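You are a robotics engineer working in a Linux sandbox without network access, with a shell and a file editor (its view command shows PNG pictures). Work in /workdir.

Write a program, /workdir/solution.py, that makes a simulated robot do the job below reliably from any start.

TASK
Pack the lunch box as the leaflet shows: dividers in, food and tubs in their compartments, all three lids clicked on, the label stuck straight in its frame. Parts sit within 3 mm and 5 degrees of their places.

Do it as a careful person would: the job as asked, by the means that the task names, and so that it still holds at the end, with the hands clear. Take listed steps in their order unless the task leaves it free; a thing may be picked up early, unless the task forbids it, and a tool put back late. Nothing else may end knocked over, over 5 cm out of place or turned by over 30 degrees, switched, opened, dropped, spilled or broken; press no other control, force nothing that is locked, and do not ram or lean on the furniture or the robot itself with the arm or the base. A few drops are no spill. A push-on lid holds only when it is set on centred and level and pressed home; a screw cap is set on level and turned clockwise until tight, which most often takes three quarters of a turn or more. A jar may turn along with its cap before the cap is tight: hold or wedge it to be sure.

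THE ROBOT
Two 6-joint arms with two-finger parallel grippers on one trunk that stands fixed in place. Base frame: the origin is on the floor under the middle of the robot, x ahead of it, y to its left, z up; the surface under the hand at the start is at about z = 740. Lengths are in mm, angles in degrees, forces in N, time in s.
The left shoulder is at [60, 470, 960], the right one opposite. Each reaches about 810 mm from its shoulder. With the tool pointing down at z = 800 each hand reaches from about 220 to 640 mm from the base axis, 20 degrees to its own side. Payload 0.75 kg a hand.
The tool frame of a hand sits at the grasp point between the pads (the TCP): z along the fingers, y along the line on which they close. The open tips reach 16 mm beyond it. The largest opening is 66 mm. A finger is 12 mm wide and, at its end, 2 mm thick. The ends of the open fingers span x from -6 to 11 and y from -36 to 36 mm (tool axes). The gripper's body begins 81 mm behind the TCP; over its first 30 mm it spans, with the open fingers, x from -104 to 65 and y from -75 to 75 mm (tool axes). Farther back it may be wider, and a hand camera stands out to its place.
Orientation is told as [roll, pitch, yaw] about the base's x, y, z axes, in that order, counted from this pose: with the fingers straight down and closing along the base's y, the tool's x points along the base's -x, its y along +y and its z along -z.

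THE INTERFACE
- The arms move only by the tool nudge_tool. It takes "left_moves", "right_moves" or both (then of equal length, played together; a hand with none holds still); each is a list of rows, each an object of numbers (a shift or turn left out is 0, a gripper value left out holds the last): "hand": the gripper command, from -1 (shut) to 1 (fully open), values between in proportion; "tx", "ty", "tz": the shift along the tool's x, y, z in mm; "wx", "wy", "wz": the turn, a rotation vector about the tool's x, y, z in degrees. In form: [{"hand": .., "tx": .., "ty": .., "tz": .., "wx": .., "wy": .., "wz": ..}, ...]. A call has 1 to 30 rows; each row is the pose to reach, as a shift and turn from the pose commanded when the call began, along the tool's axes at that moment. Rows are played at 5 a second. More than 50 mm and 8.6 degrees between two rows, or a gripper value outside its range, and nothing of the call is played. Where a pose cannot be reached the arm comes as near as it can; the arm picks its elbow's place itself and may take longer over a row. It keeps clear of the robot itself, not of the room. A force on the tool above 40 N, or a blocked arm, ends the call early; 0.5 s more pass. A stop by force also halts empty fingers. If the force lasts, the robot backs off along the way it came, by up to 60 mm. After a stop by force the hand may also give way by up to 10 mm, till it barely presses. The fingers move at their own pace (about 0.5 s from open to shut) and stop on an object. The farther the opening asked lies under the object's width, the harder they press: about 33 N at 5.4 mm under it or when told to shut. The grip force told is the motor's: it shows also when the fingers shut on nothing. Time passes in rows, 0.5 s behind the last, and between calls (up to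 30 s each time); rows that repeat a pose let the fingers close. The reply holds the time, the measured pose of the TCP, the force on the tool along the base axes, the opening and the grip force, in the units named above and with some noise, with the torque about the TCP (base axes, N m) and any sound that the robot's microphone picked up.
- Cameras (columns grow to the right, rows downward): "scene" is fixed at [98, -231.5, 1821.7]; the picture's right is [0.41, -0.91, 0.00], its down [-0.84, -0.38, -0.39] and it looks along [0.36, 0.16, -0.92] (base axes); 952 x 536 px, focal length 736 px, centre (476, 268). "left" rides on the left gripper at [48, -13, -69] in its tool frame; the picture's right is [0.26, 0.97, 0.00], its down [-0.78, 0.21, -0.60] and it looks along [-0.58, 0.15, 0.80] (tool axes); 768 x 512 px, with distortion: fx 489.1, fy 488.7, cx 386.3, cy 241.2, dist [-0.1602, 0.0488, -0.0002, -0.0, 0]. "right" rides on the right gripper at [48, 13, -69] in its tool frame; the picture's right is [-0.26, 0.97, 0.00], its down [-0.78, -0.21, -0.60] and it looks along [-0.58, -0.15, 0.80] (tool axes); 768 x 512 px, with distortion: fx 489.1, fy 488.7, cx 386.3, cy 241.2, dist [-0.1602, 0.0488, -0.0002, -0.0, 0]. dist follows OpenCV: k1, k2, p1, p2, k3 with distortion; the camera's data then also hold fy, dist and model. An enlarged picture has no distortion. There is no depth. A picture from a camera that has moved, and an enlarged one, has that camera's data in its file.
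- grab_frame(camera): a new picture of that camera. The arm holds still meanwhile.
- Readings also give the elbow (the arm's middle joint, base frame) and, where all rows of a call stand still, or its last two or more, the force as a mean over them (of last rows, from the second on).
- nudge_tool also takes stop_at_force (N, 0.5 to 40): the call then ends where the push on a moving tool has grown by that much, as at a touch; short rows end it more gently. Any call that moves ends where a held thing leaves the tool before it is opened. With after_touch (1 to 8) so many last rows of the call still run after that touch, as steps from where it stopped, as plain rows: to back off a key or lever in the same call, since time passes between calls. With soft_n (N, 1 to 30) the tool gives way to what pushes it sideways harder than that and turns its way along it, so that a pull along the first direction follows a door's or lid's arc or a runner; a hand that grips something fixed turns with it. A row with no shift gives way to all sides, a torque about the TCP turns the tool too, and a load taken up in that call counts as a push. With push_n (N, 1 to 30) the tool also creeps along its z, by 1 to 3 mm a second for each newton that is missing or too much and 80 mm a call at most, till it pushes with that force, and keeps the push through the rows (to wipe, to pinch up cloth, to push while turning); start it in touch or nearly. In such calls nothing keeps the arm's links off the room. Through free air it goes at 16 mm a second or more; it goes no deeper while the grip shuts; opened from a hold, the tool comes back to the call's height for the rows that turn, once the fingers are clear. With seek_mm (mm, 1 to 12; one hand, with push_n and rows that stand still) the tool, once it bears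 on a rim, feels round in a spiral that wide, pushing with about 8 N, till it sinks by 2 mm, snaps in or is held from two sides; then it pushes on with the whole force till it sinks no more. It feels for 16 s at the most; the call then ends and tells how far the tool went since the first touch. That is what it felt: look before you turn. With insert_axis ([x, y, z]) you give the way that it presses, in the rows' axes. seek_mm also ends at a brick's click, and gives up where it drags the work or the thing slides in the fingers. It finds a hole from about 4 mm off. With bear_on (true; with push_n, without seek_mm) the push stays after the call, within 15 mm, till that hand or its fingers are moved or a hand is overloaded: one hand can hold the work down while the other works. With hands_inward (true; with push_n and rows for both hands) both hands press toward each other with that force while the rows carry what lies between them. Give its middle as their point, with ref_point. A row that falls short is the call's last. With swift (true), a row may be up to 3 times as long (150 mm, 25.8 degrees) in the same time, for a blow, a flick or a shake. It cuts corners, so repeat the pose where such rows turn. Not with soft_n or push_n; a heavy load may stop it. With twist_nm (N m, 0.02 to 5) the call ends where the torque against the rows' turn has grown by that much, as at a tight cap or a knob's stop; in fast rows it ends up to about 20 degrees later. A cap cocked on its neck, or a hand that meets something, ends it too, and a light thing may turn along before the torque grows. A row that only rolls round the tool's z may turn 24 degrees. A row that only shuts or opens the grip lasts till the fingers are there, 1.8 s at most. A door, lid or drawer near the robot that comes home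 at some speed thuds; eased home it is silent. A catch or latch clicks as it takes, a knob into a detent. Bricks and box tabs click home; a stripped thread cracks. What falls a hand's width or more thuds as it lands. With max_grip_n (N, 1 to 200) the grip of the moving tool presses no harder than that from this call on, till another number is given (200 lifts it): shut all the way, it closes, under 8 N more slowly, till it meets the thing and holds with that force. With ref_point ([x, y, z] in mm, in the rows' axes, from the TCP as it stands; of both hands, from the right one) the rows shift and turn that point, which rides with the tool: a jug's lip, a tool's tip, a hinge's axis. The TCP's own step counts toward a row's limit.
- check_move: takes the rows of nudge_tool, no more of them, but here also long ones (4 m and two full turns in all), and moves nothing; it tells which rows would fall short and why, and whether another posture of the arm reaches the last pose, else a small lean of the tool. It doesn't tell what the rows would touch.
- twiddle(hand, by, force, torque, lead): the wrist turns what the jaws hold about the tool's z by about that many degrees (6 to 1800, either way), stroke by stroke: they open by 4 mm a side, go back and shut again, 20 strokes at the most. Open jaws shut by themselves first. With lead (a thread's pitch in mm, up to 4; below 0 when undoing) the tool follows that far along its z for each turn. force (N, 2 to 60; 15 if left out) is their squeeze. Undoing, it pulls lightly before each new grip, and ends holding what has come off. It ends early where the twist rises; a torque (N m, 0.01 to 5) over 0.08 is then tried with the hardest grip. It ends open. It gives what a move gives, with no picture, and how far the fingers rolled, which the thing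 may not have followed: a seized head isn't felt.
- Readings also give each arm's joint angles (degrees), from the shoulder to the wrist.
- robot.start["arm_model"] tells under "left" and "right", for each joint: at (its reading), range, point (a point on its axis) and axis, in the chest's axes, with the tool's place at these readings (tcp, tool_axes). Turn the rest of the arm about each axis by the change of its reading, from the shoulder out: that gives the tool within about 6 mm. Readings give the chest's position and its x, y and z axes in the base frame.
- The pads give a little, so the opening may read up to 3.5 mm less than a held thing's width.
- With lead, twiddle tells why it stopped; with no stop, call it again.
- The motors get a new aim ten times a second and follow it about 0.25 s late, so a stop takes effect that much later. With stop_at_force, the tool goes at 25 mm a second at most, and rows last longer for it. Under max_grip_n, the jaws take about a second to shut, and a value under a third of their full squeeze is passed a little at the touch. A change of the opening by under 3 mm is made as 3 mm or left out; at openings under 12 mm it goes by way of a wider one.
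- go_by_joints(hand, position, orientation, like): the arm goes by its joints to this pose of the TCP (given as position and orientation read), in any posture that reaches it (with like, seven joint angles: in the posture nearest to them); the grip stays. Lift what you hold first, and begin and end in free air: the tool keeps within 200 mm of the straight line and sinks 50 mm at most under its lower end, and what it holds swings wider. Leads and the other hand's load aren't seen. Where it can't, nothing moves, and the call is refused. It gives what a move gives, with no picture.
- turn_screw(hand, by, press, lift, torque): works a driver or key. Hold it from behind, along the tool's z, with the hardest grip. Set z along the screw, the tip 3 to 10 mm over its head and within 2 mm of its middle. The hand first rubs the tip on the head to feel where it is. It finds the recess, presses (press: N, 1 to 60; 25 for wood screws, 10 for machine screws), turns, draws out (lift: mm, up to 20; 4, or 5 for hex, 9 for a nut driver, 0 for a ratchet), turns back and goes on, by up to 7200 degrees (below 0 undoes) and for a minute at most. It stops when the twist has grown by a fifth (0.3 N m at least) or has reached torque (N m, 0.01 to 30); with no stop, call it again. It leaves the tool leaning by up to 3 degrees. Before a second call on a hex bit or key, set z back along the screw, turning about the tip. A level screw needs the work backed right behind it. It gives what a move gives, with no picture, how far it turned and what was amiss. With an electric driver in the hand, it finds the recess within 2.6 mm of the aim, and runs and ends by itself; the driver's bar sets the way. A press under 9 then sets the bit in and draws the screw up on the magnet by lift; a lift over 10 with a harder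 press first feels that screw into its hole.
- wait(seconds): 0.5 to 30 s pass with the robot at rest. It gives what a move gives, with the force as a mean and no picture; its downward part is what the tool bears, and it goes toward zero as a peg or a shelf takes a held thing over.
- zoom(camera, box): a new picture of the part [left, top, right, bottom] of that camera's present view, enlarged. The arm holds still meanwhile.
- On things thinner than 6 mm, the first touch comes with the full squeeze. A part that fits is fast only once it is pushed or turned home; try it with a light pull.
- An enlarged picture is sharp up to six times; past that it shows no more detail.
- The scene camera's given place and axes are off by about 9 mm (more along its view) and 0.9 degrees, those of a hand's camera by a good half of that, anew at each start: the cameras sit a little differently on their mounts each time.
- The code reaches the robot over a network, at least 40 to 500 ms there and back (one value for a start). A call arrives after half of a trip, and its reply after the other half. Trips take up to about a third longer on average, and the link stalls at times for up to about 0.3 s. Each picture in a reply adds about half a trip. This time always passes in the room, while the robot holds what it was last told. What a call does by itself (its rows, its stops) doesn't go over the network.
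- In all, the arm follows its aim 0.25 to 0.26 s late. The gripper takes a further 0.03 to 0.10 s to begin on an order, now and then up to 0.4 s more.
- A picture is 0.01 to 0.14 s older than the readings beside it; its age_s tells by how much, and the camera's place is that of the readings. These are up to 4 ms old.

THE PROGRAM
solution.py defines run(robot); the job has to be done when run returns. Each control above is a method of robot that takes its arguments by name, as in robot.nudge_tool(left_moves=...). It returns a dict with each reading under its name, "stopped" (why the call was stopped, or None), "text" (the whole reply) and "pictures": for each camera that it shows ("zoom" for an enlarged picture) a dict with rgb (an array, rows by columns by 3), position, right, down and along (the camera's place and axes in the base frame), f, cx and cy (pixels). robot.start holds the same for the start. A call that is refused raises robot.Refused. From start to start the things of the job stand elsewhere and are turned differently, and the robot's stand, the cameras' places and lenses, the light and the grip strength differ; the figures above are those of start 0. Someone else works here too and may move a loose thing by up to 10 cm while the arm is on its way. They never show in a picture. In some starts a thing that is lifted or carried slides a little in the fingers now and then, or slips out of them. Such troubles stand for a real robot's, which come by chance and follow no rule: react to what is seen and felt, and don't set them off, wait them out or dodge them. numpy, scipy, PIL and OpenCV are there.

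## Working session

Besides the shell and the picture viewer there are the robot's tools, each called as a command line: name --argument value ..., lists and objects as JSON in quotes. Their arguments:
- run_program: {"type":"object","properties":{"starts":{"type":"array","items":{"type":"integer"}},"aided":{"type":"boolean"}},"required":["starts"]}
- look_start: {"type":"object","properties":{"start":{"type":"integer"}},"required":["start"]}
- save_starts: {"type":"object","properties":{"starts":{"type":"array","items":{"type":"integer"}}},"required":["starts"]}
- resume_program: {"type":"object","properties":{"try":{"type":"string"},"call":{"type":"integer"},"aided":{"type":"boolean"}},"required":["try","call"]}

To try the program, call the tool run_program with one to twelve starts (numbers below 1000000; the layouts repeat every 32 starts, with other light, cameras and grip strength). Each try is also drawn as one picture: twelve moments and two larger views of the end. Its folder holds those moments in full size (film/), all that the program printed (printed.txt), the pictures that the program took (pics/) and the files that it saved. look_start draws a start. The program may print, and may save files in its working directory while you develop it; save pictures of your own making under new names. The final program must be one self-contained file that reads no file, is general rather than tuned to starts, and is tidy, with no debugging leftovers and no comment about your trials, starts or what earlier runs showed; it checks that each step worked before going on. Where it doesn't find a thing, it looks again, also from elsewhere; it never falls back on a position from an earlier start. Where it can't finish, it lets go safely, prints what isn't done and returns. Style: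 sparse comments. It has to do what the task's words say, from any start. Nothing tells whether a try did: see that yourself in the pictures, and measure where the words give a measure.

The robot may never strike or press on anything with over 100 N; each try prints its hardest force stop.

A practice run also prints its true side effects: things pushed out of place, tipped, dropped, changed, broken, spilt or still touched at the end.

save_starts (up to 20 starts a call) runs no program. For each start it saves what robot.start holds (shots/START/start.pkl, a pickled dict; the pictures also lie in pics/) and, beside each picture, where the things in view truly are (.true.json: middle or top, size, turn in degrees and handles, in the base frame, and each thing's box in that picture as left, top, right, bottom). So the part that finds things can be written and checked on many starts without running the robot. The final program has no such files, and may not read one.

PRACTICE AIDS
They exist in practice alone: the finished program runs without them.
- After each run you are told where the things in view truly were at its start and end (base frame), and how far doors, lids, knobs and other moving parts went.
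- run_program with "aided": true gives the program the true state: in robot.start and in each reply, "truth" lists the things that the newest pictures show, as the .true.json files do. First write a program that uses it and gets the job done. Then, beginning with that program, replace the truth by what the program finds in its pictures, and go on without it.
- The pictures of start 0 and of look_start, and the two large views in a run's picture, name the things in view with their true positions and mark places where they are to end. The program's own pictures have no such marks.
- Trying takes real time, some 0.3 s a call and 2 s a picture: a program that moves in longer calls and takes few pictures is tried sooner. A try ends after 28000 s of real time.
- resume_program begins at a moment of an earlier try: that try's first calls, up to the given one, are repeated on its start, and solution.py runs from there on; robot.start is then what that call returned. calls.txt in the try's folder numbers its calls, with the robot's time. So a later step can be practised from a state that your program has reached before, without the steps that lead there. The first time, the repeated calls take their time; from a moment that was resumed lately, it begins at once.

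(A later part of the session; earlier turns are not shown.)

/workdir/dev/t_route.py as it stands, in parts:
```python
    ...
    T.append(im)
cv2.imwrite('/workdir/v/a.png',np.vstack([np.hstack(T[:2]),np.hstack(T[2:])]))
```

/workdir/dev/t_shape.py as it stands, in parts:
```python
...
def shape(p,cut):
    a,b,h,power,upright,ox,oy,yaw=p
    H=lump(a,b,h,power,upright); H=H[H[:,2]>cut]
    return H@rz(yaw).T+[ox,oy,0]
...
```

```bash
cd /workdir && cat > v/s095.txt <<'E'
436 338 -166 -101 338 -166 330 -206 346 -126 395 -95 79 380 -175 -101 331 -82 290 -74 379 -275 346 -250 386 -238 294 -158 279 -236 337 -166 -101
437 367 -240 -176 367 -239 407 -237 327 -242 283 -201 4 366 -196 5 289 -269 290 -308 446 -209 423 -174 462 -172 370 -283 450 -278 366 -239 4
438 377 -75 -93 377 -75 375 -116 379 -35 422 5 -93 421 -76 -92 317 6 356 6 433 -177 398 -157 435 -138 334 -74 331 -155 377 -76 -93
439 314 -95 -80 314 -95 321 -135 307 -55 343 -8 -80 356 -88 -80 239 -24 277 -19 353 -170 391 -184 384 -145 271 -103 286 -180 314 -95 -80
440 356 -111 -90 355 -111 355 -151 355 -71 398 -30 -91 398 -112 -90 331 -31 292 -30 381 -191 415 -212 418 -173 313 -111 311 -192 356 -110 -90
441 362 -159 -84 362 -159 367 -199 358 -119 397 -74 -85 406 -153 -84 290 -86 330 -82 432 -253 394 -238 429 -214 319 -164 327 -242 366 -160 -84
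442 404 -228 -107 404 -228 392 -267 416 -190 468 -164 -107 445 -240 -108 404 -145 366 -132 405 -312 431 -341 444 -305 363 -214 338 -292 404 -229 -107
443 381 -217 -88 381 -217 382 -258 380 -177 421 -136 -89 424 -216 -88 353 -138 314 -138 445 -315 443 -278 409 -297 338 -218 339 -299 380 -217 -88
444 432 -183 -95 432 -183 428 -223 436 -143 482 -106 -95 476 -188 -94 415 -100 376 -97 450 -266 484 -287 487 -250 388 -179 380 -260 432 -182 -95
445 351 -131 -90 351 -131 352 -172 352 -90 394 -51 -89 395 -130 91 326 -51 287 -51 413 -192 378 -212 414 -232 309 -131 308 -211 351 -131 -89
446 334 -180 -80 334 -180 341 -219 327 -140 364 -93 -81 376 -173 -80 297 -105 257 -111 411 -267 372 -255 404 -228 290 -187 305 -268 334 -179 -80
447 310 -29 -91 310 -29 309 -69 311 12 355 50 -91 353 -31 -91 288 52 249 53 335 -110 370 -90 371 -131 267 -28 264 -109 310 -30 -91
E
python3 dev/score2.py v/s095.txt; cat runs/095_start439/printed.txt; ls runs/095_start439/pics | wc -l; ls runs/095_start439/pics | grep png | tr '\n' ' '; cat dev/see.py
```

```text
436 worst as rounded 1.6 bite; best box pose 1.4 [] angle 0.0
437 worst as rounded 2.1 rib; best box pose 2.0 [] angle 1.0
438 worst as rounded 3.3 roll; best box pose 2.5 [('croq', [-1.1, -1.9]), ('roll', [2.5, 0.1])] angle 1.0
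439 worst as rounded 2.8 roll; best box pose 2.4 [('roll', [-1.5, 1.6]), ('sauce', [-1.8, 1.5])] angle 0.0
440 worst as rounded 2.5 bite; best box pose 1.9 [] angle 1.0
441 worst as rounded 4.1 label; best box pose 4.0 [('bite', [0.8, -1.9]), ('sauce', [-2.1, 0.0]), ('label', [1.3, 3.7])] angle 1.0
442 worst as rounded 2.7 bite; best box pose 2.3 [('bite', [-0.6, -2.3])] angle 1.0
443 worst as rounded 2.3 bite; best box pose 2.0 [] angle 1.0
444 worst as rounded 1.6 sauce; best box pose 1.6 [] angle 1.0
445 worst as rounded 1.8 roll; best box pose 1.7 [] angle 1.0
446 worst as rounded 2.3 bite; best box pose 2.0 [('bite', [-1.9, -0.7])] angle 1.0
447 worst as rounded 1.6 bite; best box pose 1.6 [] angle 0.0
Trying again: the chicken bite slipped out.
Trying again: the fingers missed the rice roll.
Trying again: the rice roll slipped out.
The lunch box is packed, closed and labelled.
338
000_left.png 000_right.png 000_scene.png 004_scene.png 005_zoom.png 015_right.png 019_right.png 023_right.png 027_right.png 032_right.png 036_right.png 040_right.png 052_left.png 055_left.png 059_left.png 063_left.png 066_left.png 070_left.png 074_left.png 077_zoom.png 078_zoom.png 079_zoom.png 081_zoom.png 082_zoom.png 083_zoom.png 084_zoom.png 088_right.png 098_zoom.png 099_right.png 104_zoom.png 106_zoom.png 120_zoom.png 121_zoom.png 125_right.png 135_zoom.png 136_right.png 140_zoom.png 144_zoom.png 157_zoom.png 158_zoom.png 161_right.png 171_zoom.png 172_right.png 176_zoom.png 179_zoom.png 182_zoom.png 194_zoom.png 195_zoom.png 198_left.png 207_zoom.png 208_left.png 221_zoom.png 222_zoom.png 223_zoom.png 226_left.png 234_zoom.png 235_left.png 247_zoom.png 248_zoom.png 249_zoom.png 253_left.png 266_zoom.png 269_right.png 278_zoom.png 279_right.png 294_zoom.png 295_zoom.png 296_zoom.png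 300_left.png 313_zoom.png 317_right.png 326_zoom.png 327_right.png 338_zoom.png 341_right.png 357_zoom.png 359_zoom.png 360_zoom.png 363_left.png 377_zoom.png 380_right.png 390_zoom.png 391_zoom.png 392_zoom.png 393_zoom.png 394_zoom.png 395_zoom.png 399_right.png 406_zoom.png 407_right.png 416_zoom.png 417_zoom.png 418_zoom.png 421_left.png 427_zoom.png 428_left.png 441_zoom.png 442_zoom.png 445_left.png 462_zoom.png 463_zoom.png 467_right.png 478_zoom.png 479_right.png 494_zoom.png 495_zoom.png 499_left.png 542_zoom.png 543_zoom.png 544_zoom.png 545_zoom.png 546_zoom.png 549_left.png 555_zoom.png 556_left.png 576_zoom.png 577_zoom.png 580_right.png 593_zoom.png 594_zoom.png 595_zoom.png 598_left.png 605_zoom.png 606_left.png 624_zoom.png 625_zoom.png 626_zoom.png 627_zoom.png 630_left.png 645_zoom.png 648_right.png 658_zoom.png 659_right.png 670_zoom.png 671_zoom.png 672_zoom.png 676_left.png 684_zoom.png 685_left.png 698_zoom.png 712_zoom.png 713_zoom.png 714_zoom.png 715_zoom.png 719_left.png 731_zoom.png 735_right.png 743_zoom.png 744_right.png 757_zoom.png 772_zoom.png 773_zoom.png 776_right.png 790_zoom.png 791_zoom.png 792_zoom.png 794_right.png 801_zoom.png 802_right.png 814_zoom.png 827_zoom.png 828_zoom.png 833_right.png 844_right.png 847_right.png 852_right.png 855_right.png 859_right.png 867_zoom.png exec(open('/workdir/dev/lib.py').read())
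# see.py run scale cols call...
V=views(sys.argv[1]); calls=[int(a) for a in sys.argv[4:]] or list(V)
print(list(V))
save('v/a.png',sheet([overlay(V[k]) for k in calls],int(sys.argv[3]),float(sys.argv[2]),calls))
```

```bash
cd /workdir && cat src/70_job.py
```

```text
# ---------------------------------------------------------------- pick and place

SKIRT = 8.5
SLIDING = np.array([3.0, 0.7, 2.0, 0.5, 3.0, 2.0])


def holds(arm, kind):
    return arm.gap == 0 and arm.width > max(0.5, kind.width - 8)


class Packer(Cell):
    def lookout(self, arm, tool, thing, gap):
        """A pose close above a grasp from which the hand's camera sees the thing."""
        points, solids = hand_points(gap), self.solids()
        lowest, shifts = int(thing.kind.height - thing.kind.hold) + 22, [(14, 0), (0, 0)]
        if thing.kind is BIG_LID:
            lowest, shifts = 80, [(40, 40 * np.sign(tool.inv()(thing.pose.p)[1]))] + shifts
        for height in range(lowest, 130, 6):
            for pose in (tool * Pose([*shift, height / tool.R[2, 2]]) for shift in shifts):
                if clearance([pose], points, solids)[0] > 11 and arm.joints(pose, None, 2, 2) is not None:
                    return pose
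        return tool.up(CARRY - TABLE)

    def spot(self, arm, thing):
        """Corrects a loose thing's pose by the hand's camera; for a thing in the box, the arm's."""
        kind, before = thing.kind, thing.pose
        if thing.box and kind is not BIG_LID:
            self.trimmed_glance(arm)
            return
        view = self.glance(arm)
        if isinstance(kind, Divider):
            pose, fitting, visible = fit_pose(kind, thing.pose, [view], LYING * [0, 1, 1, 1, 1, 0.3] + 0.01, 6.0)
            seen = fitting > 0.6 and visible > 0.06
            thing.put(pose, thing.box)
        elif kind is TUB_LID:
            seen = kind.traced(view, before)
            thing.put(seen or before)
        else:
            seen = self.resight(view, thing, 9, 0)
        if not seen:
            thing.put(before)
            # A thing that the scene camera keeps putting in the same place is there.
            if kind is BIG_LID and thing.tries < 4 or not (thing.last and norm(thing.last.p - before.p) < 3):
                thing.lose()
                raise Mishap("the %s isn't where it was" % kind.name)
        dbg("   spot", before.to(thing.pose)[[0, 1, 5]])

    def hide_others(self, view, thing):
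        for solid in walls(self.box.pose, *BOX, 3):
            if (view.pose.p - solid.pose.p) @ unit((solid.pose.p - self.box.pose.p) * [1, 1, 0]) > 0:
                view.hide(solid.corners(), 2)
        for other in self.things:
            if other.box and other is not thing and other.seat.p[2] + other.kind.height > thing.seat.p[2] + 10:
                view.hide(other.pose(other.kind.hull), 1.2 * view.pixels_per_mm(other.pose.p))

    def take(self, thing, plan):
        """Returns the thing's pose in tool axes."""
        arm, kind = plan.arm, thing.kind
        wide = max(plan.gap, 36 * (kind in (LONG, SHORT)))
        self.travel(arm, self.lookout(arm, thing.pose * plan.taking, thing, wide), gap=wide)
        self.spot(arm, thing)
        if wide > plan.gap:
            arm.set_gap(plan.gap)
        tool = thing.pose * plan.taking
        height = max(kind.height - kind.hold + 12, min(arm.pose.p[2] - tool.p[2], 45))
        above = tool * Pose([0, 0, height / tool.R[2, 2]])
        above = above if arm.joints(above, arm.q, 2, 2) is not None else tool.up(height)
        arm.go(above, speed=70)
        if plan.gap - grip_width(kind) < 12:
            arm.settle(above, 1.0, PAD, 2.5, 1.5)
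        self.lower(arm, tool, 14 if thing.box else 45, 4.5 if kind in SMALL or thing.box else 7.5)
        # Rounded food that is gripped too high is squeezed out of the fingers.
        aim, tall = tool.up(-0.8 * (kind.rough > 1.5)), kind.height > 35
        arm.rest(aim, 1.0 if thing.box else 2.2 if tall else 1.5, PAD, 2.5 if tall else 1.5, 1.2, 3)
        width = arm.set_gap(0, kind.squeeze, slack=False)
        dbg("   grip", tool.to(arm.pose), "width %.1f force %.1f" % (width, arm.reply[arm.side + "_finger_force"]))
        if abs(width - kind.width) > 4.5 or width < 0.8 or arm.pose(PAD)[2] - aim(PAD)[2] > 4.5:
            arm.set_gap(plan.gap)
            raise Mishap("the fingers missed the %s" % kind.name)
        held, ideal = arm.pose.inv() * thing.pose, plan.hanging.inv()
        ideal.p[[0, 2]] += (held(plan.taking(PAD)) - ideal(plan.taking(PAD)))[[0, 2]]
        roll = np.degrees(np.arcsin(plan.taking.R[1, 2]))
        if kind in (LONG, SHORT) and abs(roll) > 12:
            # Leaning fingers swing a divider's foot out and the rack with it, so that is drawn back.
            arm.go(arm.pose.shifted(thing.pose.R[:, 1] * (np.sign(roll) * 9 - roll)), speed=30, free=False)
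        return ideal

    def lower(self, arm, goal, step, lag=4.5, speed=45):
        """Goes down in steps, so that whatever is in the way is only touched lightly."""
        way = arm.pose.p - goal.p
        way = way if norm(way[:2]) > 3.5 else UP * way[2]
        count = max(1, int(np.ceil((way[2] - 2) / step)))
        for left in range(count - 1, -1, -1):
            stage = goal.shifted(way * left / count)
            done = arm.go(stage, speed=speed)
            dbg("      lower", stage.to(arm.pose), arm.force)
            if not done or arm.pose.p[2] - stage.p[2] > lag:
                # This lag says nothing about where the command lies.
                arm.command = arm.sent if done else arm.command
                raise Mishap("the %s hand met something on its way down" % arm.side)

    def withdraw(self, arm):
        """Draws the open fingers back along their own length."""
        back = arm.pose * Pose([0, 0, -26])
        if arm.pose.p[2] < CARRY + 10 and arm.pose.R[2, 2] > -0.995 and arm.joints(back, arm.q, 2, 2) is not None:
            arm.go(back, speed=50)

    def in_hand(self, arm, thing, held, views):
        if thing.kind in (LONG, SHORT):
            held = self.pivoted(arm, thing.kind, thing.grip, views[1]) or held
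            shift, fitting, gain = thing.kind.slid(views[0], arm.pose * held, 16)
            dbg("   slid %.1f fit %.2f gain %.2f" % (shift.p[0], fitting, gain))
            return held * shift if fitting > 0.9 and gain > 0.035 and norm(shift.p) > 3 else held
        sigma = SLIDING / thing.kind.rough ** np.array([0, 1, 0.5, 1, 1, 2])
        pose, fitting, visible = fit_pose(thing.kind.boxed, arm.pose * held, views, sigma, 7.0, arm.pose * Pose(PAD))
        dbg("   in hand", held.to(arm.pose.inv() * pose), "fit %.2f vis %.2f" % (fitting, visible), pose.p, "%.1f %.1f" % (pose.yaw, pose.tilt), truth_of("", pose.p))
        return arm.pose.inv() * pose if fitting > 0.35 and visible > 0.15 else held

    def pivoted(self, arm, kind, held, view):
        """Seen nearly edge-on, a divider shows no more than how far it has turned and sunk between the pads."""
        def slipped(angle, drop):
            return Pose(PAD, ry(angle)) * Pose(-PAD) * held * Pose(-drop * UP)

        def slip(pose):
            seen = arm.pose.inv() * pose
            return np.array([held.to(seen)[4], seen.inv()(PAD)[2] - held.inv()(PAD)[2]])

        sigma = [1.5, 0.2, 8, 0.15, 8, 0.15]
        fits = [fit_pose(kind.gripped, arm.pose * slipped(angle, drop), [view], sigma, 3.0, arm.pose * Pose(PAD))
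                for drop in (0, 9) for angle in sorted(range(-28, 29, 7), key=abs)]
        pose, fitting, visible = max(fits, key=lambda fit: fit[1] * fit[2] - 0.0003 * np.abs(slip(fit[0])).sum())
        angle, drop = slip(pose)
        dbg("   pivoted %.1f drop %.1f fit %.2f vis %.2f" % (angle, drop, fitting, visible), truth_of("", pose.p))
        return slipped(angle * (abs(angle) > 2.5), drop * (drop > 4.5)) if fitting > 0.25 and visible > 0.04 else None

    def tool_for(self, kind, goal, held, plan):
        """The tool's pose that brings the held thing to its goal; round and soft things aren't set level anew."""
        tool = goal * held.inv()
        if kind.round or kind.rough > 1:
            R = (goal * plan.hanging).R
            R = R if kind.round else rz(goal.yaw - Pose(R=R @ held.R).yaw) @ R
            middle = UP * kind.height / 2
            # Let go from leaning fingers, a thing slides a little down the lower one.
            tool = Pose(goal(middle) - R @ held(middle) - 2.4 * R[2, 1] * R[:, 1] * [1, 1, 0], R)
        return tool

    def carry(self, thing, plan, held, seat):
        """Brings a gripped thing above its seat in the box, or else its spot on the table. Returns goal and held."""
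        arm, kind = plan.arm, thing.kind
        goal = self.box.pose * seat if seat else plan.end
        tool = self.tool_for(kind, goal, held, plan)
        change = arm.pose.to(tool)
        if seat and norm(change[:3]) < 15 and norm(change[3:]) < 14 and kind not in (LONG, SHORT, TUB_LID, BIG_LID):
            arm.go(arm.pose.up(3), tool.up(3), speed=20)
            return goal, held
        # Long things hang far down once they turn in the fingers.
        level, look = (CARRY + 30, CARRY + 22) if kind in (LONG, SHORT, BIG_LID) else (CARRY + 10, CARRY)
        while look > CARRY and arm.joints(tool.up(look - goal.p[2]), None, 6, 2) is None:
            look -= 2
        above = tool.up(look - goal.p[2] if seat else 25)
        self.travel(arm, above, thing, held, level=level)
        if not holds(arm, kind):
            raise Mishap("the %s slipped out" % kind.name)
        if not seat:
            return goal, held
        views = [self.box_view()]
        # Under the big lid the rim shows too poorly for more than a check.
        if not self.resight_box(views[0], 12, 4, 0.55 if kind is BIG_LID else 0.78):
            self.track_box()
        if norm((self.box.pose * seat).p - goal.p) > 12:
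            raise Mishap("the box has moved")
        if norm(arm.pose.p - above.p) > 40:
            self.travel(arm, above, thing, held, level=level)
            views = [self.box_view()]
        if kind is BIG_LID:
            views.append(self.glance(arm))
        elif kind in (LONG, SHORT):
            views.append(self.trimmed_glance(arm, (arm.pose * held)(kind.hull)))
        else:
            views = [self.trimmed_glance(arm, (arm.pose * held)(kind.hull))]
            for other in self.things:
                if other.box and kind.marks is None:
                    views[0].hide(other.pose(other.kind.hull))
        return self.box.pose * seat, self.in_hand(arm, thing, held, views)

    def set_down(self, thing, plan, goal, held, boxed):
        arm, kind = plan.arm, thing.kind
        tool = self.tool_for(kind, goal, held, plan)
        middle = held(UP * kind.height / 2)
        if kind is BIG_LID and boxed:
            self.hook_on(arm, goal, held)
            arm.set_gap(24)
            return thing.put(goal, self.box)
        if kind in (LONG, SHORT):
            seat = self.box.pose.inv() * goal
            self.slot_in(arm, thing, seat, held)
            goal = self.box.pose * seat
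            arm.relax()
        elif boxed and kind is TUB_LID:
            arm.go(tool.up(9), speed=50)
            arm.settle(tool.up(9), 0.5, middle, 1.2, 1.0)
        elif boxed and arm.pose.p[2] > tool.p[2] + 15:
            entry = tool.up(TABLE + BOX[2] + 3 - goal.p[2])
            arm.go(entry, speed=50)
            arm.settle(entry, 1.2, middle, 2.0, 1.2)
        if kind not in (LONG, SHORT):
            self.lower(arm, tool.up(1.5), 16 if boxed else 30)
            arm.rest(tool.up(1.5), 0.7 if boxed else 2.5, middle, 1.2, 1.2, 6)
        dbg("   release", tool.to(arm.pose), arm.force)
        if not holds(arm, kind):
            raise Mishap("the %s slipped out" % kind.name)
        gap = self.room_to_open(arm, thing, goal.p[2] if kind is not TUB_LID else TABLE)
        if arm.set_gap(gap, slack=False) < gap - 1.5:
            # Fingers that are wedged between the walls would drag the box along.
            arm.set_gap(arm.width)
        self.withdraw(arm)
        thing.put(goal, self.box if boxed else None)

    def slot_in(self, arm, thing, seat, held):
        """Dips one end of a divider between its guides, sets it against that wall, and then lets the other end in."""
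        half, home = thing.kind.half[0], FLOOR - BOX[2]

        def tool(end, shift, first, second):
            slope = np.degrees(np.arcsin((second - first) / (2 * half)))
            dipped = Pose([end * shift, 0, (first + second) / 2 - home], ry(end * slope))
            return self.box.pose * seat * dipped * held.inv()

        def spare(end):
            q = arm.joints(tool(end, 5, -10, 9), arm.q, 0.5, 0.0)
            return -np.inf if q is None else min(np.abs(q - arm.limits.T).min(), abs(q[4]))

        def centre(which, first, second):
            arm.settle(tool(end, 0.3, first, second), 1.4, held([which * half, 0, 0]), 2.5, 0.7, 1)
            dbg("      centre", end, tool(end, 0.3, first, second).to(arm.pose), arm.force)

        def push(shift, first, second):
            """Returns whether the box gave way. It turns as it does, so the aim follows it."""
            nonlocal held
            tip, before = np.array([end * half, 0, 8]), self.box.pose * seat
            arm.go(tool(end, shift, first, second), speed=20, free=False)
            dbg("      slot", end, tool(end, shift, first, second).to(arm.pose), arm.force)
            seen = self.resight_box(self.box_view(), 12, 4)
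            held = held * Pose([tip[0] - ((self.box.pose * seat).inv() * arm.pose * held)(tip)[0], 0, 0])
            dbg("      drag", seen, (before.inv() * self.box.pose * seat)(tip) - tip, "%.2f" % (before.inv() * self.box.pose * seat).yaw)
            return not seen or end * ((before.inv() * self.box.pose * seat)(tip) - tip)[0] > 0.9

        # Each try drags the box a little, so the ends take turns where the arm allows.
        end = max((1, -1), key=spare)
        end, thing.dips = -end if thing.dips % 2 and spare(-end) > 8 else end, thing.dips + 1
        arm.go(tool(end, -5, 7, 26), speed=50)
        arm.settle(tool(end, -5, 7, 26), 1.2, held([end * half, 0, 0]), 2.0, 0.5, 6)
        arm.go(tool(end, -5, -3, 16), speed=20, free=False)
        if not any(push(shift, -8, 10) for shift in (3.5, 3, 3, 3, 3)):
            raise Mishap("the %s doesn't meet the wall" % thing.kind.name)
        centre(end, -8, 10)
        push(2, -12, -3.5)
        arm.go(tool(end, 0.8, -12, -3.5), tool(end, 0.5, -12, -8.5), speed=15, free=False)
        centre(-end, -12, -8.5)
        seated = tool(end, 0, home, home)
        try:
            self.lower(arm, tool(end, 0.3, -16, -16), 15, 5.5, 20)
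            self.lower(arm, seated, 8, 6)
        except Mishap:
            held = self.pivoted(arm, thing.kind, held, self.glance(arm)) or held
            # Stopped level and nearly down, it is home and only hangs lower in the fingers than it seems to.
            stopped = (self.box.pose * seat).inv() * arm.pose * held
            dbg("      stopped", stopped.p, stopped.tilt)
            if stopped.p[2] > 11 or stopped.tilt > 4.5:
                # Caught at one end, it turns and wedges, and would lift the box unless it is set level first.
                arm.go(tool(end, 0, -6, -6), speed=15, free=False)
                raise
        arm.go(seated.up(max(-5, arm.pose.p[2] - seated.p[2] - 6)), speed=20, free=False)

    def hook_on(self, arm, goal, held):
        """Hangs one corner of the big lid over the box, draws it against the walls and then lets the rest down."""
        far = -np.sign(held.inv().p[0])
        side = -np.sign(goal.inv()(arm.shoulder)[1])
        outward = np.array([far, side, 0.0])
        corner = outward * BOX + UP * SKIRT

        def tool(shift, height, lean):
            lid = goal * Pose(corner + shift * outward + height * UP, rot(lean * np.array([-5 * side, 3.5 * far, 0])))
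            return lid * Pose(-corner) * held.inv()

        arm.go(tool(3, SKIRT + 5, 1), speed=40)
        arm.settle(tool(3, SKIRT + 5, 1), 1.2, held(corner), 1.5, 0.6)
        for stage in (tool(3, 1.5, 1), tool(-2.5, 1.5, 1), tool(-2.5, 0.5, 0.4), tool(-2, -1.5, 0)):
            arm.go(stage, speed=14, free=False)
            dbg("      hook", stage.to(arm.pose), arm.force, truth_of("cream"))

    def room_to_open(self, arm, thing, floor):
        """The opening that leaves the fingers about as far from other things as from the one they let go."""
        solids = self.solids(thing) + [Solid(standing(0, 0, 0), 2000, 2000, floor - 1)]
        for play in (9, 7, 5.5, 4.5, 3.5):
            gap = min(OPENING, arm.width + 2 * play)
            if clearance([arm.pose], hand_points(round(gap)), solids)[0] > play / 2 - 1:
                break
        return gap

    def free_room(self):
        """Points of the table and the tray, and how far each is from anything that isn't a known loose thing."""
        centre, half = (440, 50), (250, 370)
        view = self.scene(centre, half)
        top, seen, grid = view.flat(view.rgb, centre, half, TABLE, 2.0)
        level = top.mean(2) + 1
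        plain = seen & (np.ptp(top, axis=2) < 0.14 * level) & (np.abs(np.log(level / cv2.medianBlur(level, 5))) < 0.05)
        plain &= np.abs(np.log(level / view.brightness)) < 0.35
        for thing in self.things:
            if thing.pose and thing.kind in SMALL:
                plain |= solid_of(thing.kind, thing.pose).distance(grid + 15 * UP) < 22
        plain[:3] = plain[-3:] = plain[:, :3] = plain[:, -3:] = False
        room = 2.0 * cv2.distanceTransform(cv2.medianBlur(plain.view(np.uint8), 3), cv2.DIST_L2, 5)
        return grid, np.minimum(room, solid_of(LUNCH_BOX, self.box.pose).distance(grid + 15 * UP))

    def relay(self, thing, goal, solids, ground, aside):
        """The cost of going by way of a free spot, and the plan to that spot."""
        kind, (grid, room), best = thing.kind, ground, (np.inf, None)
        for solid in solids:
            room = np.minimum(room, solid.distance(grid + 8 * UP))
        reach = np.array([np.linalg.norm((grid - arm.shoulder)[..., :2], axis=-1) for arm in self.arms])
        distances = [norm((thing.pose.p - arm.shoulder)[:2]) for arm in self.arms]
        # The best spots are in easy reach of both hands; a far thing may first have to be drawn nearer to one.
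        wishes = [(np.abs(reach.max(0) - 560), False)] * 6
        if min(distances) > 640 or aside:
            wishes += [(np.abs(reach[np.argmin(distances)] - 580), True)] * 4
        barred = (room < kind.half[1] + 7) | (np.linalg.norm(grid - thing.pose.p, axis=-1) < 100 * aside)
        cramped = 3 * np.maximum(kind.half[0] + 30 - room, 0) + 1e4 * barred
        for unease, roundabout in wishes:
            index = np.unravel_index((unease + cramped).argmin(), room.shape)
            if cramped[index] >= 1e4 or best[0] < 8:
                break
            for yaw in (0,) if kind.round else range(0, 180, 30):
                spot = standing(*grid[index][:2], self.floor_at(grid[index]), yaw)
                if Solid(spot, *kind.half, 10, kind.corner).distance(grid[room < 1] + 5 * UP).min(initial=9) < 6:
                    continue
                second = best_plan(self.arms, kind, spot, goal, solids, self.leaflet, dislike=thing.dislike)
                rest = second.cost if second else 14 if roundabout and (aside or unease[index] < 40) else np.inf
                first = rest < best[0] and best_plan(self.arms, kind, thing.pose, spot, solids, self.leaflet)
                if first and first.cost + rest < best[0]:
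                    best = (first.cost + rest, first)
            cramped[np.linalg.norm(grid - grid[index], axis=-1) < 30] = 2e4
        return best

    def choose(self, thing, aside, ground, without=None):
        """The plan for a thing's next move, what it costs with what must follow, and whether it ends in the box."""
        kind, goal, solids = thing.kind, self.box.pose * thing.place, self.solids(thing, without)
        frame = self.box.pose.up(55)(BIG_LID.marks[0, ::12])
        margins = (4, 2.5, 1) if thing.box and kind is not BIG_LID else (7, 4.5)
        dislike = (lambda arm, q: 10 * self.covering(arm, q, frame)) if kind is BIG_LID else thing.dislike
        plan = not aside and best_plan(self.arms, kind, thing.pose, goal, solids, self.leaflet, margins, dislike)
        cost = plan.cost if plan else np.inf
        if kind in SMALL and (not plan or cost > 12 and not thing.box):
            detour, first = self.relay(thing, goal, solids, ground(), aside)
            if detour + 6 < cost:
                return first, detour, False
        return plan, cost, True

    def in_the_way(self, thing, ground, most):
        """A neighbour, or something between the hands, without which a thing could be moved for less than most."""
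        def distance(other):
            return min(norm(other.pose.p - thing.pose.p),
                       50 + norm(other.pose.p[:2] - [440, 0]) + 100 * bool(other.box))

        others = [other for other in self.things if other is not thing and other.pose and other.kind in SMALL]
        options = [(self.choose(thing, False, ground, other)[1], k, other)
                   for k, other in enumerate(sorted(others, key=distance)[:4])]
        return next((other for cost, _, other in sorted(options)
                     if cost < most and self.choose(other, True, ground)[0]), None)

    def loosen(self, thing):
        """Takes a thing to lie a little off the walls that it leans on; the fingers push it there as they go down."""
        poses = [thing.pose.shifted(2.5 * heading(angle)) for angle in range(0, 360, 30)]
        solids = self.solids(*self.of_kind(*SMALL))
        thing.put(poses[elbow_room(thing.kind, poses, solids).argmax()], self.box)

    def move(self, thing, aside=False):
        """One pick and place toward the thing's place, or to a spot aside. Returns whether it went to its place."""
        kind, ground = thing.kind, functools.lru_cache(self.free_room)
        if self.tumbled(thing):
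            solids = self.solids(thing)
            plan = not thing.box and rolling_plan(self.arms, kind, thing.pose, thing.foot, solids, self.leaflet)
            dbg("ROLL", plan and (plan.cost, plan.arm.side, 180 - plan.taking.tilt, 180 - plan.hanging.tilt))
            if plan:
                return self.follow(thing, plan, False)
            aside = True
        plan, cost, boxed = self.choose(thing, aside, ground)
        for _ in range(2):
            if cost > 20 and thing.box and thing.falls and kind in FOOD:
                self.loosen(thing)
                plan, cost, boxed = self.choose(thing, aside, ground)
        hindered = cost > 30 and not aside or not plan and thing.foot is not None
        neighbour = hindered and self.in_the_way(thing, ground, cost - 14)
        if neighbour:
            self.fetch(neighbour, aside=True)
            return False
        if not plan:
            raise Stuck("the %s can't be brought to its place" % kind.name)
        dbg(thing.kind.name, plan.arm.side, "boxed" if boxed else "relay", "cost %.1f lean %.0f" % (plan.cost, 180 - plan.taking.tilt), plan.end.p, plan.arm.joints(thing.pose * plan.taking), plan.arm.joints(plan.end * plan.hanging))
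        return self.follow(thing, plan, boxed)

    def follow(self, thing, plan, boxed):
        boxed = self.deliver(thing, plan, self.take(thing, plan), boxed)
        self.park(plan.arm)
        return boxed

    def tumbled(self, thing):
        """Whether a bite that has fallen lies the wrong way up."""
        if thing.falls and thing.kind is BITE:
            view = self.scene(thing.pose.p, 30)
            self.hide_others(view, thing)
            thing.foot = BITE.foot(view, thing.pose)
            dbg("LOOK", thing.pose.p, truth_of("bite", thing.pose.p), thing.foot)
        return thing.foot is not None

    def deliver(self, thing, plan, held, boxed):
        """Carries a gripped thing to the end of its plan; if it won't go there, back to where it came from."""
        arm, kind, seat = plan.arm, thing.kind, self.box.pose.inv() * plan.end if boxed else None
        origin, back, thing.grip = (thing.pose, thing.box and thing.seat), False, held
        thing.lose()
        for attempt in range(8):
            try:
                goal, held = self.carry(thing, plan, held, seat)
                self.set_down(thing, plan, goal, held, bool(seat))
                return boxed and not back
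            except Mishap as mishap:
                if not holds(arm, kind):
                    thing.falls += 1
                    thing.lose((arm.pose * held).p)
                    if seat and norm((self.box.pose * seat).p - thing.last.p) < 25 and kind not in (LONG, SHORT):
                        thing.put(self.box.pose * seat, self.box)
                    raise Mishap("the %s slipped out" % kind.name) from mishap
                mishap.report()
                if (attempt > 2 or isinstance(mishap, OutOfReach)) and kind not in (LONG, SHORT):
                    thing.balks += [(arm, arm.q)] * (boxed and not back)
                    (plan.end, seat), back = origin, True
        raise Failed("the %s doesn't go into its place" % kind.name)

    def fetch(self, thing, aside=False):
        """Goes on until a thing has been set down at its place, or aside."""
        spotted = False
        while True:
            checkpoint(self)
            thing.tries += 1
            if thing.tries > 22:
                raise Failed("the %s isn't in its place" % thing.kind.name)
            try:
                if not thing.pose:
                    self.update(thing)
                if not thing.box and not spotted:
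                    self.update(thing)
                spotted = False
                if self.move(thing, aside) or aside and not thing.box:
                    return
            except Mishap as mishap:
                mishap.report()
                spotted = isinstance(mishap, OutOfReach)
                self.regroup(thing)
                if not aside and thing.miss()[0] < 2.3 and thing.miss()[1] < 4:
                    return

    def regroup(self, thing):
        """Takes the hands away after a mishap with a thing and looks at how all stands."""
        for arm in self.arms:
            if arm.gap:
                self.withdraw(arm)
            self.park(arm)
        perched = thing.box and thing.kind in FOOD and thing.seat.p[2] > FLOOR + 1
        if perched or thing.pose and not thing.box and thing.tries % 3 == 0:
            thing.lose()
        if not thing.pose and thing.falls:
            self.track_box()
            self.update(thing)
        self.inspect()

    def inspect(self):
        """Measures where the things in the box lie."""
        view = self.inside_view()
        blocked = view.hidden.copy()
        for thing in self.things:
            view.hidden = blocked.copy()
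            if thing.slotted:
                self.resight_divider(view, thing)
            elif thing.box:
                self.hide_others(view, thing)
                seen = self.resight(view, thing, 8, 2 if thing.kind.half[0] > 50 else 12)
                dbg("   lies", thing.kind.name, seen, thing.place.to(thing.seat)[[0, 1]], "%.1f" % wrap(thing.seat.yaw - thing.place.yaw, 180), true_seat(thing))
                if not seen and thing.shown(view) > 0.4:
                    thing.lose()
                else:
                    self.tumbled(thing)

    def resight_divider(self, view, thing):
        """The one that went in last may stand with an end beside its guides."""
        newest = thing is [other for other in self.things if other.box][-1]
        for first, second in itertools.product((0, 7.5, -7.5) if newest else (0,), repeat=2):
            guess = standing(0, (first + second) / 2, 0, np.degrees((second - first) / (2 * thing.kind.half[0])))
            pose, fitting, _ = fit_pose(thing.kind, self.box.pose * thing.place * guess, [view],
                                        [0.01, 0.6, 0.02, 0.02, 0.02, 0.3 if first or second else 0.09], 1.5)
            dbg("   lies", thing.kind.name, "%.2f" % fitting, first, second, (self.box.pose * thing.place).to(pose)[[0, 1]], true_seat(thing))
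            if fitting > 0.7:
                return thing.put(pose, self.box)

    def pack(self, things):
        """Moves the things in their order until all lie in their places."""
        while True:
            amiss = [thing for thing in things if max(thing.miss()[0], 0.62 * thing.miss()[1]) > thing.limit]
            for thing in things:
                thing.limit = thing.limit if thing in amiss else max(thing.limit, 2.3)
            if not amiss:
                return
            thing, middle_bite = amiss[0], self.of_kind(BITE)[-1]
            thing.placings += bool(thing.box)
            thing.limit = 1.7 + 0.25 * thing.placings
            try:
                if thing.kind is BITE and thing is not middle_bite and middle_bite.box:
                    self.fetch(middle_bite, aside=True)
                self.fetch(thing)
            except Stuck:
                if thing.miss()[0] > 10 or thing.miss()[1] > 16:
                    raise
                thing.limit = 10
            self.inspect()
```

```bash
cd /workdir && cat > dev/raw.py <<'E'
import sys,glob,cv2,numpy as np,json
# raw.py run width cols first last
run,w,cols,a,b=sys.argv[1],*map(int,sys.argv[2:6]); T=[]
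for f in sorted(glob.glob('/workdir/runs/%s/pics/*.png'%run)):
    n=int(f.split('/')[-1].split('_')[0])
    if a<=n<=b and (len(sys.argv)<7 or str(n) in sys.argv[6:]):
        im=cv2.imread(f); h=w*2//3; s=min(w/im.shape[1],h/im.shape[0]); im=cv2.resize(im,None,fx=s,fy=s,interpolation=cv2.INTER_AREA)
        t=np.zeros((h,w,3),np.uint8); t[:min(h,im.shape[0]),:min(w,im.shape[1])]=im[:h,:w]
        cv2.putText(t,f.split('/')[-1][:-4],(2,14),0,0.5,(0,255,0),1); T.append(t)
while len(T)%cols: T.append(T[0]*0)
cv2.imwrite('/workdir/v/a.png',np.vstack([np.hstack(T[k:k+cols]) for k in range(0,len(T),cols)]))
E
python3 dev/raw.py 095_start439 300 6 357 580; cat runs/095_start439/pics/499_left.json; sed -n 455,545p runs/095_start439/calls.txt | awk '{printf "%s:%s:%s ", $1,$2,substr($4,1,1)}'
```

```text
{"position": [298.7, 4.0, 867.2], "right": [0.4947, -0.8688, -0.0215], "down": [-0.6593, -0.3913, 0.6419], "along": [-0.5661, -0.3033, -0.7664], "f": 489.1, "cx": 386.3, "cy": 241.2, "fy": 488.7, "dist": [-0.1602, 0.0488, -0.0002, -0.0, 0], "model": "radial", "age_s": 0.081}455:1084.6:n 456:1085.7:n 457:1086.8:n 458:1087.9:n 459:1089.0:n 460:1090.0:n 461:1091.2:n 462:1092.3:n 463:1093.4:n 464:1094.5:n 465:1095.6:n 466:1096.7:n 467:1097.8:n 468:1098.9:n 469:1100.0:n 470:1101.1:n 471:1102.2:n 472:1103.3:n 473:1104.4:n 474:1105.5:n 475:1106.6:n 476:1107.7:n 477:1108.7:n 478:1109.8:n 479:1115.7:n 480:1117.5:n 481:1118.8:n 482:1119.9:n 483:1120.9:n 484:1122.1:n 485:1123.2:n 486:1124.2:n 487:1125.4:n 488:1126.5:n 489:1127.6:n 490:1134.7:n 491:1137.9:n 492:1138.4:z 493:1139.7:z 494:1140.6:z 495:1141.9:z 496:1142.8:z 497:1150.2:n 498:1153.2:n 499:1153.6:g 500:1155.4:n 501:1157.3:n 502:1158.3:n 503:1161.1:n 504:1166.2:n 505:1166.7:z 506:1167.6:g 507:1169.3:n 508:1170.3:n 509:1171.5:n 510:1172.6:n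 511:1173.7:n 512:1175.4:n 513:1177.0:n 514:1178.8:n 515:1179.9:n 516:1181.0:n 517:1182.1:n 518:1183.2:n 519:1184.4:n 520:1185.5:n 521:1186.6:n 522:1187.9:n 523:1195.1:n 524:1198.4:n 525:1199.0:z 526:1200.2:z 527:1206.0:n 528:1208.8:n 529:1209.1:g 530:1210.7:n 531:1211.8:n 532:1213.5:n 533:1215.2:n 534:1216.3:n 535:1218.4:n 536:1220.1:n 537:1221.2:n 538:1222.3:n 539:1223.4:n 540:1224.5:n 541:1230.7:n 542:1231.1:z 543:1232.4:z 544:1233.2:z 545:1237.1:n 
```

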